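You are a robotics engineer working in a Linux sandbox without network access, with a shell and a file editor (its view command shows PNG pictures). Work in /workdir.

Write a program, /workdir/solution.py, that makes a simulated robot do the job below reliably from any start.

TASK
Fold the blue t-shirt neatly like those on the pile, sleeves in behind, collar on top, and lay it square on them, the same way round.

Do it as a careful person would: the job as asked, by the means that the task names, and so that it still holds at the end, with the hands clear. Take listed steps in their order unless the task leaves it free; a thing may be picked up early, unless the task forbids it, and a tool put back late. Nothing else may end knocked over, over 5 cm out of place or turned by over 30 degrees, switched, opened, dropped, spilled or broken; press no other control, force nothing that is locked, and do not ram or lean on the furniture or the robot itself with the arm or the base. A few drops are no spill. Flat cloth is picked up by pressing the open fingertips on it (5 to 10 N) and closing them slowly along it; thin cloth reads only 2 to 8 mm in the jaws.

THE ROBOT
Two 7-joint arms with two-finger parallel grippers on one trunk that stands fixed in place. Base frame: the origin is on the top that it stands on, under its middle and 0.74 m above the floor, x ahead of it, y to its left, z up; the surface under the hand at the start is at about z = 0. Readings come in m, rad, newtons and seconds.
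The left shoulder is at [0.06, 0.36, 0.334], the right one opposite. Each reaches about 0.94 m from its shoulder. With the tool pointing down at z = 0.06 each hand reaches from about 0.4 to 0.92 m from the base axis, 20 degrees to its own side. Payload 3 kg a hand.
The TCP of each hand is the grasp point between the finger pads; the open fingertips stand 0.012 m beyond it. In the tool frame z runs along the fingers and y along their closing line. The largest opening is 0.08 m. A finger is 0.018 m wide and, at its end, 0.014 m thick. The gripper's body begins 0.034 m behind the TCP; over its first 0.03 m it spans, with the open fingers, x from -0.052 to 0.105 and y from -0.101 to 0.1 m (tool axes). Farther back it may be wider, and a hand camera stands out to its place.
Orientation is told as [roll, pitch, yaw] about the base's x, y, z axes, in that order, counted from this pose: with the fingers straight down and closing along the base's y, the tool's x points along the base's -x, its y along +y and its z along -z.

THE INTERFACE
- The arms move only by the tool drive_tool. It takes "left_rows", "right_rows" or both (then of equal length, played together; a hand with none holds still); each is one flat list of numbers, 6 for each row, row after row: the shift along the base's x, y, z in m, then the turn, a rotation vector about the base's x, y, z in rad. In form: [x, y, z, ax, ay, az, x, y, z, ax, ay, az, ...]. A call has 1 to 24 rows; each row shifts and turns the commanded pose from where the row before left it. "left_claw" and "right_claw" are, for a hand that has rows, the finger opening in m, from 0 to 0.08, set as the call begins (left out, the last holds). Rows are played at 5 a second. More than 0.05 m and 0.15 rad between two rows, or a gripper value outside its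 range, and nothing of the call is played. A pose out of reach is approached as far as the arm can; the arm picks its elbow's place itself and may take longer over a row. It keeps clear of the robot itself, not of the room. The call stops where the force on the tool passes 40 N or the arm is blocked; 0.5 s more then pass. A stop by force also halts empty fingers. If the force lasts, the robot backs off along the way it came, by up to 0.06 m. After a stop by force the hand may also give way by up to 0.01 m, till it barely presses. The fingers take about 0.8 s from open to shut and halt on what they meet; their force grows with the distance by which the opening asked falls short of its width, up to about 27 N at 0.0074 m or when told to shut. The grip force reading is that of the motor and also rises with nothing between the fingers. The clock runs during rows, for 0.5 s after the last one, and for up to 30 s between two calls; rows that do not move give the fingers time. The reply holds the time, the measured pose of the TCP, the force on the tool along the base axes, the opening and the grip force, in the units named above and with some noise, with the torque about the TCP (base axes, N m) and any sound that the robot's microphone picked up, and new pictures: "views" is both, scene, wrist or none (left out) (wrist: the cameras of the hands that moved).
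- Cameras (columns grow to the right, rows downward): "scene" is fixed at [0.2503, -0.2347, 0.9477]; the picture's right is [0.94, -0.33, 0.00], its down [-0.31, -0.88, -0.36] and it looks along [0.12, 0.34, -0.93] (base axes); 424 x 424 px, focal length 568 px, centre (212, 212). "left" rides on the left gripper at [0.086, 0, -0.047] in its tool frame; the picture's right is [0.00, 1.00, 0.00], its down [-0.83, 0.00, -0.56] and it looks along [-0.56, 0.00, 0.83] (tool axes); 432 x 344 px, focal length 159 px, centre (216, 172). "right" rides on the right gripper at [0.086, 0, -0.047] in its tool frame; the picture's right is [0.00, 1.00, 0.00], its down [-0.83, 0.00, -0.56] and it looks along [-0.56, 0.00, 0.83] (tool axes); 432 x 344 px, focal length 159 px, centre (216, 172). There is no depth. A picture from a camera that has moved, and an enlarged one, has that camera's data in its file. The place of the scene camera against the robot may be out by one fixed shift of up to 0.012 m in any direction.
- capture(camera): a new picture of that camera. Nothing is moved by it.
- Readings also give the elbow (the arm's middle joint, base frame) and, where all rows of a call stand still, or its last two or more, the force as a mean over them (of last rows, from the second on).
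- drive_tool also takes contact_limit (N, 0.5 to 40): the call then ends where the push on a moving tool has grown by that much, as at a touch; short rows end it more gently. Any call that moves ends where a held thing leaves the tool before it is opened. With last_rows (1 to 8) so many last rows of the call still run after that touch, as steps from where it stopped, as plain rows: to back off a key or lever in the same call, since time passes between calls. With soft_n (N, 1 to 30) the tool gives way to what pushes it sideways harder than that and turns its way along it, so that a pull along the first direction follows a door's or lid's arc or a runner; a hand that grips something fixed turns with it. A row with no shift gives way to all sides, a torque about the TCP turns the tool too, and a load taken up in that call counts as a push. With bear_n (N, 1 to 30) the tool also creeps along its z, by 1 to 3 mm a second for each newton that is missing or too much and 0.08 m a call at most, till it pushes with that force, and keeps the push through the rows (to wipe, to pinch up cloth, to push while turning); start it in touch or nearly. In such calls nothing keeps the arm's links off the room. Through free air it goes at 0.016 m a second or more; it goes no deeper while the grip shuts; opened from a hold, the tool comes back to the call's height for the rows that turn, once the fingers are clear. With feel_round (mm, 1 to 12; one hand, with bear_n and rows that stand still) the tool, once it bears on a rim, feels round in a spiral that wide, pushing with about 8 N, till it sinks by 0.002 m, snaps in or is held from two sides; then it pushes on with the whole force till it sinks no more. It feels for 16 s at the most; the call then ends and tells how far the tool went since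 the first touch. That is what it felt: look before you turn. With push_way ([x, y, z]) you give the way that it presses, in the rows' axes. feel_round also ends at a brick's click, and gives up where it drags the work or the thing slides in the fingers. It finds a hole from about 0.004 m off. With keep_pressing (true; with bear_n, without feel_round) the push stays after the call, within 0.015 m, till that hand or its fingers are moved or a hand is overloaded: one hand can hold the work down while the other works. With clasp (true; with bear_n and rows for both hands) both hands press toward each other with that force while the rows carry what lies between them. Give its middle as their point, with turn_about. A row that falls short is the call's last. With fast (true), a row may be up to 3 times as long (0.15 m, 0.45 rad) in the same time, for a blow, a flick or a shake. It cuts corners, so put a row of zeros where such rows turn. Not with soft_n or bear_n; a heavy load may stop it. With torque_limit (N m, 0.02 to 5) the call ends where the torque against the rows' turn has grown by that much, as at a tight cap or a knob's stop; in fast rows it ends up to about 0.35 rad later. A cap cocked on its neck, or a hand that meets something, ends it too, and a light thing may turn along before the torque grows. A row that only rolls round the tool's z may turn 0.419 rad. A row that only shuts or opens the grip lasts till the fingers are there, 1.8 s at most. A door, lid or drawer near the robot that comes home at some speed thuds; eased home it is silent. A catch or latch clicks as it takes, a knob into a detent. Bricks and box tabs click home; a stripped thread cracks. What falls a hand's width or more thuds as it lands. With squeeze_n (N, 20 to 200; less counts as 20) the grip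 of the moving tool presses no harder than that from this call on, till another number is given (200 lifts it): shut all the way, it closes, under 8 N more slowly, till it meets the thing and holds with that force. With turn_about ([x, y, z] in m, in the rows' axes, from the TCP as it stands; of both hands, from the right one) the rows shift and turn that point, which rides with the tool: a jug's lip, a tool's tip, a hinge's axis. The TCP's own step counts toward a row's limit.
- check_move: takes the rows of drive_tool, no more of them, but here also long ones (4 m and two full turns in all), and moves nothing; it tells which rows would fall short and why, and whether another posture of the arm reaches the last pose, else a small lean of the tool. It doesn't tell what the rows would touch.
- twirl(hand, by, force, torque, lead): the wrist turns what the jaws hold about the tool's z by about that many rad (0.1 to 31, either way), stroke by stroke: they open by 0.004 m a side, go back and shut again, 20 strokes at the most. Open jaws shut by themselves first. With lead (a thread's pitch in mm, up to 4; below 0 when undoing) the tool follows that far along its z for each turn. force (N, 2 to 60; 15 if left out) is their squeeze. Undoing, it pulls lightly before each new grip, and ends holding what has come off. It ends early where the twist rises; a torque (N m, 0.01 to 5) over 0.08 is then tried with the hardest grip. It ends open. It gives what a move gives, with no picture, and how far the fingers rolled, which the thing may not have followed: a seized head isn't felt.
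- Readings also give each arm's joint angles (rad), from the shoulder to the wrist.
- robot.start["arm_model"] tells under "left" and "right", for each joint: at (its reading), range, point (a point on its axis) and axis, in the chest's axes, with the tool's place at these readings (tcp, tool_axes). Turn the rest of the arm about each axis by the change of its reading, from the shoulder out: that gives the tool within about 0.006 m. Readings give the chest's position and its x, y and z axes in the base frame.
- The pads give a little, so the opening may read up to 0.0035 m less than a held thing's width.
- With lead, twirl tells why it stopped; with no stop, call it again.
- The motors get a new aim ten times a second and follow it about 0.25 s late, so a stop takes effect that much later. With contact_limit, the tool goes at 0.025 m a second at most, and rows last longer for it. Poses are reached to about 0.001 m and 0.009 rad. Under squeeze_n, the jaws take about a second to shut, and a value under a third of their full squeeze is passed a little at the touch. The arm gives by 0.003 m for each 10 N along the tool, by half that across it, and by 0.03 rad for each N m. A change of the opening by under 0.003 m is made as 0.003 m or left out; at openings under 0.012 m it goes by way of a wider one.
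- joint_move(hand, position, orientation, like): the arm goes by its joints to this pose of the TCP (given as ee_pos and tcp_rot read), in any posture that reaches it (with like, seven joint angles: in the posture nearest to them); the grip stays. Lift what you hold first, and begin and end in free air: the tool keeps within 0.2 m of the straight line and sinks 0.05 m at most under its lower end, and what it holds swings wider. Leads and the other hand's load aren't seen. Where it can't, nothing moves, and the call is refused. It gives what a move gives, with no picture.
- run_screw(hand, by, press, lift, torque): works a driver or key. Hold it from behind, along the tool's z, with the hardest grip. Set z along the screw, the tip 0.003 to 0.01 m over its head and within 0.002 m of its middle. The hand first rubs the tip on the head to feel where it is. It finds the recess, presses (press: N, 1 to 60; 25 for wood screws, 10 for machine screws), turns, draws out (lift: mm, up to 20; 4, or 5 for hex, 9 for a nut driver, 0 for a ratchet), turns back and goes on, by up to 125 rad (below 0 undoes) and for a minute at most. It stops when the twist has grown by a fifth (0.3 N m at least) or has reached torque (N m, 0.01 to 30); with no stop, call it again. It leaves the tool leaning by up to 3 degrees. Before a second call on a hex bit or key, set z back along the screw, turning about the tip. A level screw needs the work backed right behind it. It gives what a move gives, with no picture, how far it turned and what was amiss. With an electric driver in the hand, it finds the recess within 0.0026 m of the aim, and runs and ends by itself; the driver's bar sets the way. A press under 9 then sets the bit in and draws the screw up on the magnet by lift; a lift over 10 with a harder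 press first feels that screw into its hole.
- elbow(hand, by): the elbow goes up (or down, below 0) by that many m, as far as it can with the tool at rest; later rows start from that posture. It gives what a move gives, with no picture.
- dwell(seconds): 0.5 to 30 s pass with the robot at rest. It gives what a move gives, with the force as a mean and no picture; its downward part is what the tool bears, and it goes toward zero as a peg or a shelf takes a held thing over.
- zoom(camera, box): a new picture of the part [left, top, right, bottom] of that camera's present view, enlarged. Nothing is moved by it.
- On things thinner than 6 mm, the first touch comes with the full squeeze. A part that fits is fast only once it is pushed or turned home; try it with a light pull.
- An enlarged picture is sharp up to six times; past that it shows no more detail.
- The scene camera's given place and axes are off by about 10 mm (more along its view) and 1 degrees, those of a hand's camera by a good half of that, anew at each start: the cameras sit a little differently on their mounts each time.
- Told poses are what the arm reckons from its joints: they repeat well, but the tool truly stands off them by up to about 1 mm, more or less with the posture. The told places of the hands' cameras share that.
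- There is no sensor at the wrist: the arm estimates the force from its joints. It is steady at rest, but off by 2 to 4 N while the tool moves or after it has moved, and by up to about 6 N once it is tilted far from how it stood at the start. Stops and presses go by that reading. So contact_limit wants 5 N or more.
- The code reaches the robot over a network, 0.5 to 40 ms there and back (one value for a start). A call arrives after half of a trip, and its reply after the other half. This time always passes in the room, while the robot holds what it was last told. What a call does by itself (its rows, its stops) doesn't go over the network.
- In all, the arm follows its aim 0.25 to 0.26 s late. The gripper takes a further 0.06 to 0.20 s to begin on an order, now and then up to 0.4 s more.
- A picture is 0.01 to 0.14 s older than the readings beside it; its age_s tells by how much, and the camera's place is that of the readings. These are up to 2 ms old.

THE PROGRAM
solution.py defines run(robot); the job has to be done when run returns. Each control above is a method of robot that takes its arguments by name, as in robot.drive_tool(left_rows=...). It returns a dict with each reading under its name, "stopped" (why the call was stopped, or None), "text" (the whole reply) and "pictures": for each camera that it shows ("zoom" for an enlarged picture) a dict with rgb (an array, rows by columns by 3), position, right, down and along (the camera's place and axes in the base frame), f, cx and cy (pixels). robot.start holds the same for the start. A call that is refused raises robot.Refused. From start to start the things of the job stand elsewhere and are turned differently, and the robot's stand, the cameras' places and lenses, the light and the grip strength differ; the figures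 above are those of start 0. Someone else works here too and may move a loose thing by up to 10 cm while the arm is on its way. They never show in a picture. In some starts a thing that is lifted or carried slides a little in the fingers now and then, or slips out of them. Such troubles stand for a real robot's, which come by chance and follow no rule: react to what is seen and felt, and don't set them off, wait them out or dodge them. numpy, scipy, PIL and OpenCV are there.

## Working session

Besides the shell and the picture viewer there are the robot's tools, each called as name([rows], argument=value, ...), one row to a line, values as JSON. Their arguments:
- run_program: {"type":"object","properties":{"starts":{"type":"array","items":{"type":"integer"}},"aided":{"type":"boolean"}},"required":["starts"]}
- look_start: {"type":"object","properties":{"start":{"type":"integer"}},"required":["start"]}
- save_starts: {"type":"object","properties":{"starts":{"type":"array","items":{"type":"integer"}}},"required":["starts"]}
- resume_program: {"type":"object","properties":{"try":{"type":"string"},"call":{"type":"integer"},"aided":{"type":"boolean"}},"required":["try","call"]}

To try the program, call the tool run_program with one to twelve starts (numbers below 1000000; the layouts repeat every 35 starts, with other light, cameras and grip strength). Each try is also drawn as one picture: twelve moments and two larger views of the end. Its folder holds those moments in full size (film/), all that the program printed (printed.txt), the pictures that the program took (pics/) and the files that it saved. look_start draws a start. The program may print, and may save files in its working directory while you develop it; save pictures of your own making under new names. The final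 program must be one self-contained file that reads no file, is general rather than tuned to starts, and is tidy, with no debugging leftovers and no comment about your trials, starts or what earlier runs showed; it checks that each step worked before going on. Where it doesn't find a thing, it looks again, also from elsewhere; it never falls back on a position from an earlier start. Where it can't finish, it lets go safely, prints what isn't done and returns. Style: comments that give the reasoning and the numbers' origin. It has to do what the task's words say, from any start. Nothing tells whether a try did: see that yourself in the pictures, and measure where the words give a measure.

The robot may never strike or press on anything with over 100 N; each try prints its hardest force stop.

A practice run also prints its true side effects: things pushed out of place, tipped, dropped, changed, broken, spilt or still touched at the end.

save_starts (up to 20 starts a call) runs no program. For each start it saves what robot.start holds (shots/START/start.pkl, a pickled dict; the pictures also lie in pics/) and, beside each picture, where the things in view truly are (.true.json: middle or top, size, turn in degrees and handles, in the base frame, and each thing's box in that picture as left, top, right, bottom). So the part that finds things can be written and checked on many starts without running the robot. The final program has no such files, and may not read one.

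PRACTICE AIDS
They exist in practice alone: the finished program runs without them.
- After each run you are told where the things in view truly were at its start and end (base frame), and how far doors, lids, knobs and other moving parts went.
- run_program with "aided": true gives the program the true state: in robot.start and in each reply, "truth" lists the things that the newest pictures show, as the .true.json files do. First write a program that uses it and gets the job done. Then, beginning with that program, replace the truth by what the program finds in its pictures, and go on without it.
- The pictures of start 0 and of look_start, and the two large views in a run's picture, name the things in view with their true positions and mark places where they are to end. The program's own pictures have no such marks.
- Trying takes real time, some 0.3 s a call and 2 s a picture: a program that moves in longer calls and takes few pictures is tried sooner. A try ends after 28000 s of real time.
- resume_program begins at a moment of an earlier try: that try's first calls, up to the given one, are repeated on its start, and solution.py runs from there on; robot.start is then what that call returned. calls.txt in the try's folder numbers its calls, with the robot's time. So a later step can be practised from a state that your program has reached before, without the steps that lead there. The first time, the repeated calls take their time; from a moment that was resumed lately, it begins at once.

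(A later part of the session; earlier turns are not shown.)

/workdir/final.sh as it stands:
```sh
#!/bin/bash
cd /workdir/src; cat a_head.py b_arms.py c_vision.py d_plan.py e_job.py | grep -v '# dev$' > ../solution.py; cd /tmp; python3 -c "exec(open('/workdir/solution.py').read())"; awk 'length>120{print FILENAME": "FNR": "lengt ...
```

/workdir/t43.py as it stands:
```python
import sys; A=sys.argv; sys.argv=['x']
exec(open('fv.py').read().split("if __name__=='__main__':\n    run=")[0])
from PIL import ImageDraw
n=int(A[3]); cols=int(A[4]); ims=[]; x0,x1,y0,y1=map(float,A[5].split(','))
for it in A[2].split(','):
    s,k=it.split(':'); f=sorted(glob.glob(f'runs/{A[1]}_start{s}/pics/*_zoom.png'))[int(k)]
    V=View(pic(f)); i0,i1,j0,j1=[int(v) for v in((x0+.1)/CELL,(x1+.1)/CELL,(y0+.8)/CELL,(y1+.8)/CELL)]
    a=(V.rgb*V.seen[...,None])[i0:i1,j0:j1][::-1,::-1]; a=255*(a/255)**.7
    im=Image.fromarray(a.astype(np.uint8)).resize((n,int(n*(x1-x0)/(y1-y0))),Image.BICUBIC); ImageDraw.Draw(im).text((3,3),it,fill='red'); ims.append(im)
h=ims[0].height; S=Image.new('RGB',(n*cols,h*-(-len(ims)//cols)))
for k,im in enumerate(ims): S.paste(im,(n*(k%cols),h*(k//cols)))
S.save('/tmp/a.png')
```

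```bash
cd /workdir && cp final_044.py solution.py
grep -h "^end out" runs/044_start*/log.txt | cut -c9- | tr '\n' ';'; echo; grep -hE "^(hem|pull|strip|span|STRETCH|roll|last|TROUBLE)" runs/044_start116/log.txt | cut -c1-150; python3 t43.py 044 116:7,116:9,116:12,116:13 360 4 0.02,0.68,-0.3,0.42
```

```text
-0.003 print 0.007 -0.002 -1.0;0.005 print -0.003 0.005 0.0;0.001 print 0.008 0.002 -3.0;0.006 print 0.008 0.027 0.0;0.003 print 0.019 0.001 -1.0;-0.003 print 0.01 -0.001 -3.0;-0.001 print 0.014 0.003 3.0;0.009 print 0.02 -0.002 -2.0;0.0 print 0.007 0.002 -2.0;0.014 print 0.013 0.009 -4.0;-0.002 print 0.008 -0.0 -2.0;0.011 print 0.012 0.011 -4.0;
STRETCHED 0.44 0.41806470791015116 4.117723805497527 {'left': 16.2, 'right': 24.2}
hem (0.298, -0.126) at 33 deg 0.2978993118488192 flat (0.160, 0.030) at 15 deg
pull 4.1
span 0.365 flap 0.079 off 0.106 -0.083
STRETCHED 0.37672594324213937 0.3763730330403601 0.14420533682119524 {'left': 6.9, 'right': 24.0}
strip at (0.330, -0.080) at 50 deg half 0.188
strip (0.220, -0.251) at 52 deg print [0.116 0.016] pile (0.518, 0.238) at -63 deg
roll 0.7
last 0.09347006665984499 0.078 0.4
```

View /tmp/a.png

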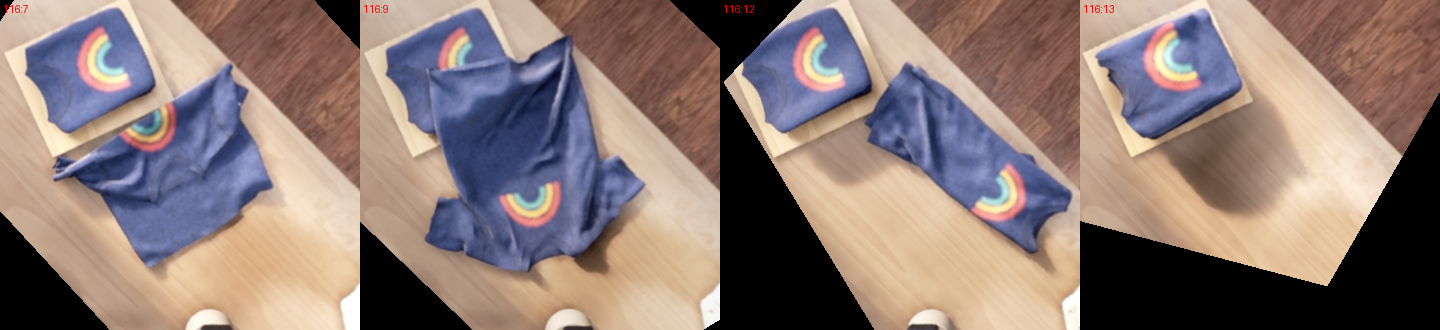

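```bash
cd /workdir && ./final.sh && cmp solution.py final_044.py && echo "solution = final_044" && cp -r src src_044
```

```text
(no output)
```

run_program(starts=[2391,2426,2382,2387,2392,2394,2399,2401,2407,2380,2396,2411])

```text
start 2391: the program ran to its end; ended at 222 s after 148 calls; force stops 0; side effects: none; picture: runs/045_start2391/film.png
truly, at the start (base frame, m): blue t-shirt middle [0.26, 0.076, 0.035], its own corners (two of the hem, then the upper outer ends) [[0.314, 0.023, 0.002], [0.261, 0.068, 0.001], [0.284, 0.18, 0.001], [0.247, -0.024, 0.001]], the middle of its top edge [0.209, 0.153, 0.002], 21% lying open; folded blue t-shirt middle [0.518, 0.234, 0.037], turned 26.0 degrees; folded blue t-shirt middle [0.519, 0.244, 0.016], turned 24.0 degrees; t-shirt board middle [0.518, 0.241, 0.003], turned 25.0 degrees
truly, at the end (base frame, m): blue t-shirt middle [0.526, 0.227, 0.064], its own corners (two of the hem, then the upper outer ends) [[0.472, 0.299, 0.054], [0.514, 0.325, 0.055], [0.503, 0.257, 0.063], [0.564, 0.29, 0.064]], the middle of its top edge [0.48, 0.323, 0.049], 25% lying open; folded blue t-shirt middle [0.518, 0.234, 0.037], turned 26.0 degrees; folded blue t-shirt middle [0.519, 0.244, 0.016], turned 24.0 degrees; t-shirt board middle [0.518, 0.241, 0.003], turned 25.0 degrees
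The shirt lies folded on the pile.

start 2426: the program ran to its end; ended at 187 s after 118 calls; force stops 0; side effects: none; picture: runs/045_start2426/film.png
truly, at the start (base frame, m): blue t-shirt middle [0.26, 0.076, 0.035], its own corners (two of the hem, then the upper outer ends) [[0.314, 0.023, 0.002], [0.261, 0.068, 0.001], [0.284, 0.18, 0.001], [0.247, -0.024, 0.001]], the middle of its top edge [0.209, 0.153, 0.002], 21% lying open; folded blue t-shirt middle [0.518, 0.234, 0.037], turned 26.0 degrees; folded blue t-shirt middle [0.519, 0.244, 0.016], turned 24.0 degrees; t-shirt board middle [0.518, 0.241, 0.003], turned 25.0 degrees
truly, at the end (base frame, m): blue t-shirt middle [0.52, 0.227, 0.063], its own corners (two of the hem, then the upper outer ends) [[0.457, 0.293, 0.057], [0.503, 0.314, 0.061], [0.472, 0.237, 0.073], [0.568, 0.287, 0.061]], the middle of its top edge [0.472, 0.324, 0.049], 26% lying open; folded blue t-shirt middle [0.518, 0.234, 0.037], turned 26.0 degrees; folded blue t-shirt middle [0.519, 0.244, 0.016], turned 24.0 degrees; t-shirt board middle [0.518, 0.241, 0.003], turned 25.0 degrees
The shirt lies folded on the pile.

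start 2382: the program ran to its end; ended at 188 s after 118 calls; force stops 0; side effects: none; picture: runs/045_start2382/film.png
truly, at the start (base frame, m): blue t-shirt middle [0.253, 0.055, 0.035], its own corners (two of the hem, then the upper outer ends) [[0.287, -0.012, 0.002], [0.251, 0.047, 0.001], [0.309, 0.146, 0.001], [0.208, -0.035, 0.001]], the middle of its top edge [0.23, 0.145, 0.002], 21% lying open; folded blue t-shirt middle [0.549, 0.193, 0.037], turned 42.0 degrees; folded blue t-shirt middle [0.549, 0.208, 0.016], turned 40.0 degrees; t-shirt board middle [0.547, 0.2, 0.003], turned 41.0 degrees
truly, at the end (base frame, m): blue t-shirt middle [0.556, 0.194, 0.064], its own corners (two of the hem, then the upper outer ends) [[0.502, 0.25, 0.056], [0.519, 0.269, 0.057], [0.514, 0.194, 0.064], [0.569, 0.264, 0.066]], the middle of its top edge [0.485, 0.272, 0.049], 24% lying open; folded blue t-shirt middle [0.549, 0.193, 0.037], turned 42.0 degrees; folded blue t-shirt middle [0.549, 0.208, 0.016], turned 40.0 degrees; t-shirt board middle [0.547, 0.2, 0.003], turned 41.0 degrees
The shirt lies folded on the pile.

start 2387: the program ran to its end; ended at 163 s after 118 calls; force stops 0; side effects: none; picture: runs/045_start2387/film.png
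truly, at the start (base frame, m): blue t-shirt middle [0.391, -0.215, 0.035], its own corners (two of the hem, then the upper outer ends) [[0.466, -0.216, 0.002], [0.398, -0.22, 0.001], [0.337, -0.123, 0.001], [0.45, -0.297, 0.001]], the middle of its top edge [0.301, -0.193, 0.002], 21% lying open; folded blue t-shirt middle [0.387, 0.145, 0.037], turned 102.0 degrees; folded blue t-shirt middle [0.374, 0.144, 0.016], turned 100.0 degrees; t-shirt board middle [0.38, 0.147, 0.003], turned 101.0 degrees
truly, at the end (base frame, m): blue t-shirt middle [0.387, 0.147, 0.062], its own corners (two of the hem, then the upper outer ends) [[0.312, 0.115, 0.05], [0.295, 0.163, 0.068], [0.339, 0.133, 0.066], [0.318, 0.181, 0.068]], the middle of its top edge [0.289, 0.134, 0.051], 27% lying open; folded blue t-shirt middle [0.387, 0.145, 0.037], turned 102.0 degrees; folded blue t-shirt middle [0.374, 0.144, 0.016], turned 100.0 degrees; t-shirt board middle [0.38, 0.147, 0.003], turned 101.0 degrees
The shirt lies folded on the pile.

start 2392: the program ran to its end; ended at 189 s after 118 calls; force stops 0; side effects: none; picture: runs/045_start2392/film.png
truly, at the start (base frame, m): blue t-shirt middle [0.281, 0.046, 0.035], its own corners (two of the hem, then the upper outer ends) [[0.348, 0.01, 0.002], [0.285, 0.038, 0.001], [0.275, 0.153, 0.001], [0.296, -0.054, 0.001]], the middle of its top edge [0.211, 0.106, 0.002], 21% lying open; folded blue t-shirt middle [0.596, 0.249, 0.037], turned 59.0 degrees; folded blue t-shirt middle [0.586, 0.258, 0.016], turned 56.0 degrees; t-shirt board middle [0.592, 0.256, 0.003], turned 58.0 degrees
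truly, at the end (base frame, m): blue t-shirt middle [0.598, 0.243, 0.064], its own corners (two of the hem, then the upper outer ends) [[0.51, 0.256, 0.053], [0.529, 0.304, 0.059], [0.556, 0.255, 0.076], [0.565, 0.314, 0.07]], the middle of its top edge [0.505, 0.299, 0.071], 26% lying open; folded blue t-shirt middle [0.596, 0.249, 0.037], turned 59.0 degrees; folded blue t-shirt middle [0.586, 0.258, 0.016], turned 56.0 degrees; t-shirt board middle [0.592, 0.256, 0.003], turned 58.0 degrees
The shirt lies folded on the pile.

start 2394: the program ran to its end; ended at 174 s after 118 calls; force stops 0; side effects: none; picture: runs/045_start2394/film.png
truly, at the start (base frame, m): blue t-shirt middle [0.27, -0.035, 0.035], its own corners (two of the hem, then the upper outer ends) [[0.345, -0.04, 0.002], [0.276, -0.041, 0.001], [0.22, 0.059, 0.001], [0.325, -0.12, 0.001]], the middle of its top edge [0.181, -0.009, 0.002], 21% lying open; folded blue t-shirt middle [0.384, 0.397, 0.037], turned 86.0 degrees; folded blue t-shirt middle [0.374, 0.409, 0.016], turned 84.0 degrees; t-shirt board middle [0.377, 0.401, 0.003], turned 85.0 degrees
truly, at the end (base frame, m): blue t-shirt middle [0.388, 0.399, 0.065], its own corners (two of the hem, then the upper outer ends) [[0.303, 0.384, 0.063], [0.31, 0.443, 0.054], [0.341, 0.367, 0.071], [0.327, 0.442, 0.069]], the middle of its top edge [0.28, 0.409, 0.058], 26% lying open; folded blue t-shirt middle [0.384, 0.397, 0.037], turned 86.0 degrees; t-shirt board middle [0.377, 0.401, 0.003], turned 85.0 degrees
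The shirt lies folded on the pile.

start 2399: the program ran to its end; ended at 171 s after 118 calls; force stops 0; side effects: none; picture: runs/045_start2399/film.png
truly, at the start (base frame, m): blue t-shirt middle [0.333, 0.074, 0.035], its own corners (two of the hem, then the upper outer ends) [[0.401, 0.042, 0.002], [0.337, 0.066, 0.001], [0.321, 0.18, 0.001], [0.354, -0.025, 0.001]], the middle of its top edge [0.26, 0.13, 0.002], 21% lying open; folded blue t-shirt middle [0.583, 0.197, 0.037], turned 57.0 degrees; folded blue t-shirt middle [0.572, 0.206, 0.016], turned 54.0 degrees; t-shirt board middle [0.579, 0.204, 0.003], turned 56.0 degrees
truly, at the end (base frame, m): blue t-shirt middle [0.587, 0.194, 0.063], its own corners (two of the hem, then the upper outer ends) [[0.495, 0.215, 0.057], [0.525, 0.266, 0.055], [0.554, 0.206, 0.068], [0.576, 0.261, 0.067]], the middle of its top edge [0.506, 0.26, 0.049], 26% lying open; folded blue t-shirt middle [0.583, 0.197, 0.037], turned 57.0 degrees; folded blue t-shirt middle [0.572, 0.206, 0.016], turned 54.0 degrees; t-shirt board middle [0.579, 0.204, 0.003], turned 56.0 degrees
The shirt lies folded on the pile.

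start 2401: the program ran to its end; ended at 175 s after 118 calls; force stops 0; side effects: none; picture: runs/045_start2401/film.png
truly, at the start (base frame, m): blue t-shirt middle [0.384, 0.085, 0.035], its own corners (two of the hem, then the upper outer ends) [[0.459, 0.09, 0.002], [0.392, 0.081, 0.001], [0.322, 0.172, 0.001], [0.45, 0.008, 0.001]], the middle of its top edge [0.293, 0.099, 0.002], 21% lying open; folded blue t-shirt middle [0.392, 0.43, 0.037], turned 115.0 degrees; folded blue t-shirt middle [0.38, 0.435, 0.016], turned 112.0 degrees; t-shirt board middle [0.385, 0.431, 0.003], turned 114.0 degrees
truly, at the end (base frame, m): blue t-shirt middle [0.397, 0.437, 0.064], its own corners (two of the hem, then the upper outer ends) [[0.334, 0.397, 0.06], [0.312, 0.429, 0.058], [0.368, 0.385, 0.063], [0.318, 0.466, 0.068]], the middle of its top edge [0.3, 0.415, 0.049], 25% lying open; folded blue t-shirt middle [0.392, 0.43, 0.037], turned 115.0 degrees; t-shirt board middle [0.385, 0.431, 0.003], turned 114.0 degrees
The shirt lies folded on the pile.

start 2407: the program ran to its end; ended at 186 s after 117 calls; force stops 0; side effects: none; picture: runs/045_start2407/film.png
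truly, at the start (base frame, m): blue t-shirt middle [0.258, 0.054, 0.035], its own corners (two of the hem, then the upper outer ends) [[0.288, -0.016, 0.002], [0.256, 0.046, 0.001], [0.32, 0.141, 0.001], [0.207, -0.034, 0.001]], the middle of its top edge [0.241, 0.144, 0.002], 21% lying open; folded blue t-shirt middle [0.54, 0.186, 0.037], turned 49.0 degrees; folded blue t-shirt middle [0.534, 0.199, 0.016], turned 46.0 degrees; t-shirt board middle [0.537, 0.193, 0.003], turned 47.0 degrees
truly, at the end (base frame, m): blue t-shirt middle [0.544, 0.18, 0.064], its own corners (two of the hem, then the upper outer ends) [[0.482, 0.219, 0.054], [0.482, 0.235, 0.065], [0.497, 0.165, 0.065], [0.544, 0.25, 0.063]], the middle of its top edge [0.471, 0.256, 0.055], 25% lying open; folded blue t-shirt middle [0.54, 0.186, 0.037], turned 49.0 degrees; folded blue t-shirt middle [0.534, 0.199, 0.016], turned 46.0 degrees; t-shirt board middle [0.537, 0.193, 0.003], turned 47.0 degrees
The shirt lies folded on the pile.

start 2380: the program ran to its end; ended at 179 s after 118 calls; force stops 0; side effects: none; picture: runs/045_start2380/film.png
truly, at the start (base frame, m): blue t-shirt middle [0.331, -0.024, 0.035], its own corners (two of the hem, then the upper outer ends) [[0.404, -0.003, 0.002], [0.339, -0.027, 0.001], [0.253, 0.048, 0.001], [0.412, -0.085, 0.001]], the middle of its top edge [0.239, -0.03, 0.002], 21% lying open; folded blue t-shirt middle [0.382, 0.271, 0.037], turned 99.0 degrees; folded blue t-shirt middle [0.369, 0.271, 0.016], turned 96.0 degrees; t-shirt board middle [0.375, 0.273, 0.003], turned 98.0 degrees
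truly, at the end (base frame, m): blue t-shirt middle [0.383, 0.273, 0.064], its own corners (two of the hem, then the upper outer ends) [[0.303, 0.234, 0.064], [0.293, 0.277, 0.06], [0.339, 0.236, 0.073], [0.338, 0.331, 0.069]], the middle of its top edge [0.283, 0.251, 0.051], 25% lying open; folded blue t-shirt middle [0.382, 0.271, 0.037], turned 99.0 degrees; folded blue t-shirt middle [0.369, 0.271, 0.016], turned 96.0 degrees; t-shirt board middle [0.375, 0.273, 0.003], turned 98.0 degrees
The shirt lies folded on the pile.

start 2396: the program ran to its end; ended at 186 s after 118 calls; force stops 0; side effects: none; picture: runs/045_start2396/film.png
truly, at the start (base frame, m): blue t-shirt middle [0.332, 0.039, 0.035], its own corners (two of the hem, then the upper outer ends) [[0.4, 0.006, 0.002], [0.336, 0.031, 0.001], [0.321, 0.145, 0.001], [0.352, -0.06, 0.001]], the middle of its top edge [0.259, 0.096, 0.002], 21% lying open; folded blue t-shirt middle [0.428, 0.435, 0.037], turned 76.0 degrees; folded blue t-shirt middle [0.421, 0.447, 0.016], turned 73.0 degrees; t-shirt board middle [0.422, 0.44, 0.003], turned 75.0 degrees
truly, at the end (base frame, m): blue t-shirt middle [0.426, 0.438, 0.065], its own corners (two of the hem, then the upper outer ends) [[0.351, 0.439, 0.067], [0.353, 0.496, 0.059], [0.375, 0.444, 0.063], [0.377, 0.5, 0.067]], the middle of its top edge [0.327, 0.484, 0.049], 26% lying open; folded blue t-shirt middle [0.428, 0.435, 0.037], turned 76.0 degrees; t-shirt board middle [0.422, 0.44, 0.003], turned 75.0 degrees
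The shirt lies folded on the pile.

start 2411: the program ran to its end; ended at 185 s after 118 calls; force stops 0; side effects: none; picture: runs/045_start2411/film.png
truly, at the start (base frame, m): blue t-shirt middle [0.272, 0.097, 0.035], its own corners (two of the hem, then the upper outer ends) [[0.347, 0.11, 0.002], [0.28, 0.093, 0.001], [0.202, 0.177, 0.001], [0.346, 0.028, 0.001]], the middle of its top edge [0.18, 0.101, 0.002], 21% lying open; folded blue t-shirt middle [0.349, 0.367, 0.037], turned 103.0 degrees; folded blue t-shirt middle [0.335, 0.366, 0.016], turned 101.0 degrees; t-shirt board middle [0.341, 0.369, 0.003], turned 102.0 degrees
truly, at the end (base frame, m): blue t-shirt middle [0.355, 0.366, 0.064], its own corners (two of the hem, then the upper outer ends) [[0.28, 0.304, 0.053], [0.274, 0.422, 0.055], [0.323, 0.351, 0.062], [0.277, 0.39, 0.07]], the middle of its top edge [0.259, 0.35, 0.049], 26% lying open; folded blue t-shirt middle [0.349, 0.367, 0.037], turned 103.0 degrees; folded blue t-shirt middle [0.335, 0.366, 0.016], turned 101.0 degrees; t-shirt board middle [0.341, 0.369, 0.003], turned 102.0 degrees
The shirt lies folded on the pile.
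```

```bash
cd /workdir && cmp solution.py final_044.py && cmp solution.py runs/045_start2391/solution.py && echo "solution = final_044 = what ran"; cp -r src src_044
python3 fv.py 045 end all 300 | cut -c1-75; grep -nE "# dev|log\(|snap\(|open\(|pickle|json" solution.py; awk 'length>120' solution.py | wc -l
```

```text
solution = final_044 = what ran
start lay nz|    L    W | left right fold coll | out | print a b ang
 2380  0  14|  227  187 |   99  -86  115 -109 |   4 | 9 2 0 | The shirt lie
 2382  2  14|  225  176 |   89  -85  114 -109 |   0 | 12 -5 -1 | The shirt 
 2387  7  14|  225  188 |   99  -87  113 -110 |   5 | 19 5 -3 | The shirt l
 2391 11  17|  231  179 |   89  -88  119 -110 |   4 | 15 5 -6 | The shirt l
 2392 12  14|  224  186 |   90  -94  115 -108 |   0 | 10 -5 -2 | The shirt 
 2394 14  14|  229  185 |   98  -85  117 -110 |   3 | 8 -2 -6 | The shirt l
 2396 16  14|  226  176 |   90  -84  111 -114 |  -1 | 2 9 -7 | The shirt li
 2399 19  14|  227  181 |   92  -87  116 -109 |   1 | 11 12 0 | The shirt l
 2401 21  14|  234  189 |  101  -85  121 -111 |   7 | 7 7 -7 | The shirt li
 2407 27  14|  226  177 |   88  -87  116 -109 |   1 | 10 2 0 | The shirt li
 2411 31  14|  228  187 |   92  -94  116 -110 |   2 | 6 -3 -5 | The shirt l
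 2426 11  14|  227  184 |   91  -91  115 -109 |   1 | 9 -1 -2 | The shirt l
376:        ratios = np.log((np.dstack([g, g, r]) + 4) / (np.dstack([r, b, b]) + 4))
391:        bright = np.log(cv2.GaussianBlur(view.rgb[..., 1], (0, 0), 1.5) + 10)
0
```

View /tmp/a.png

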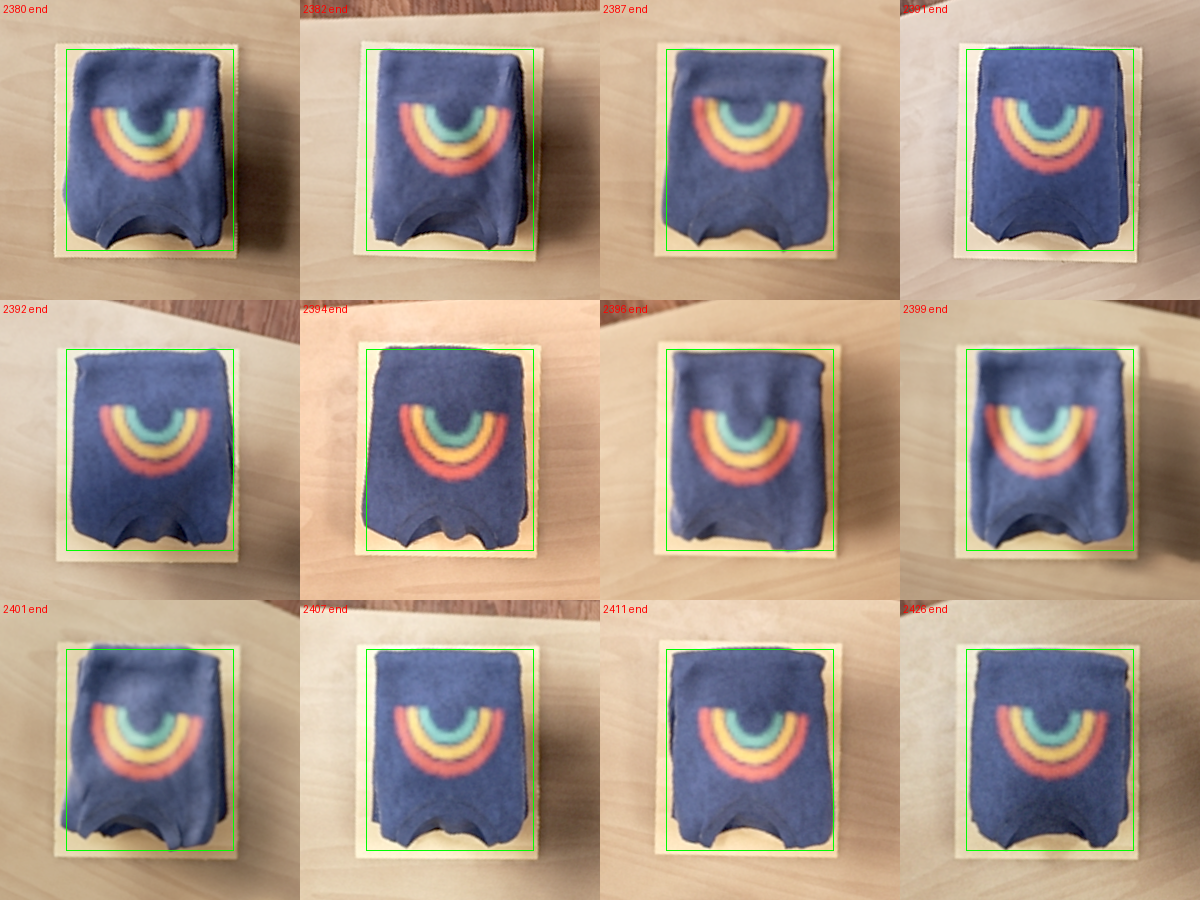

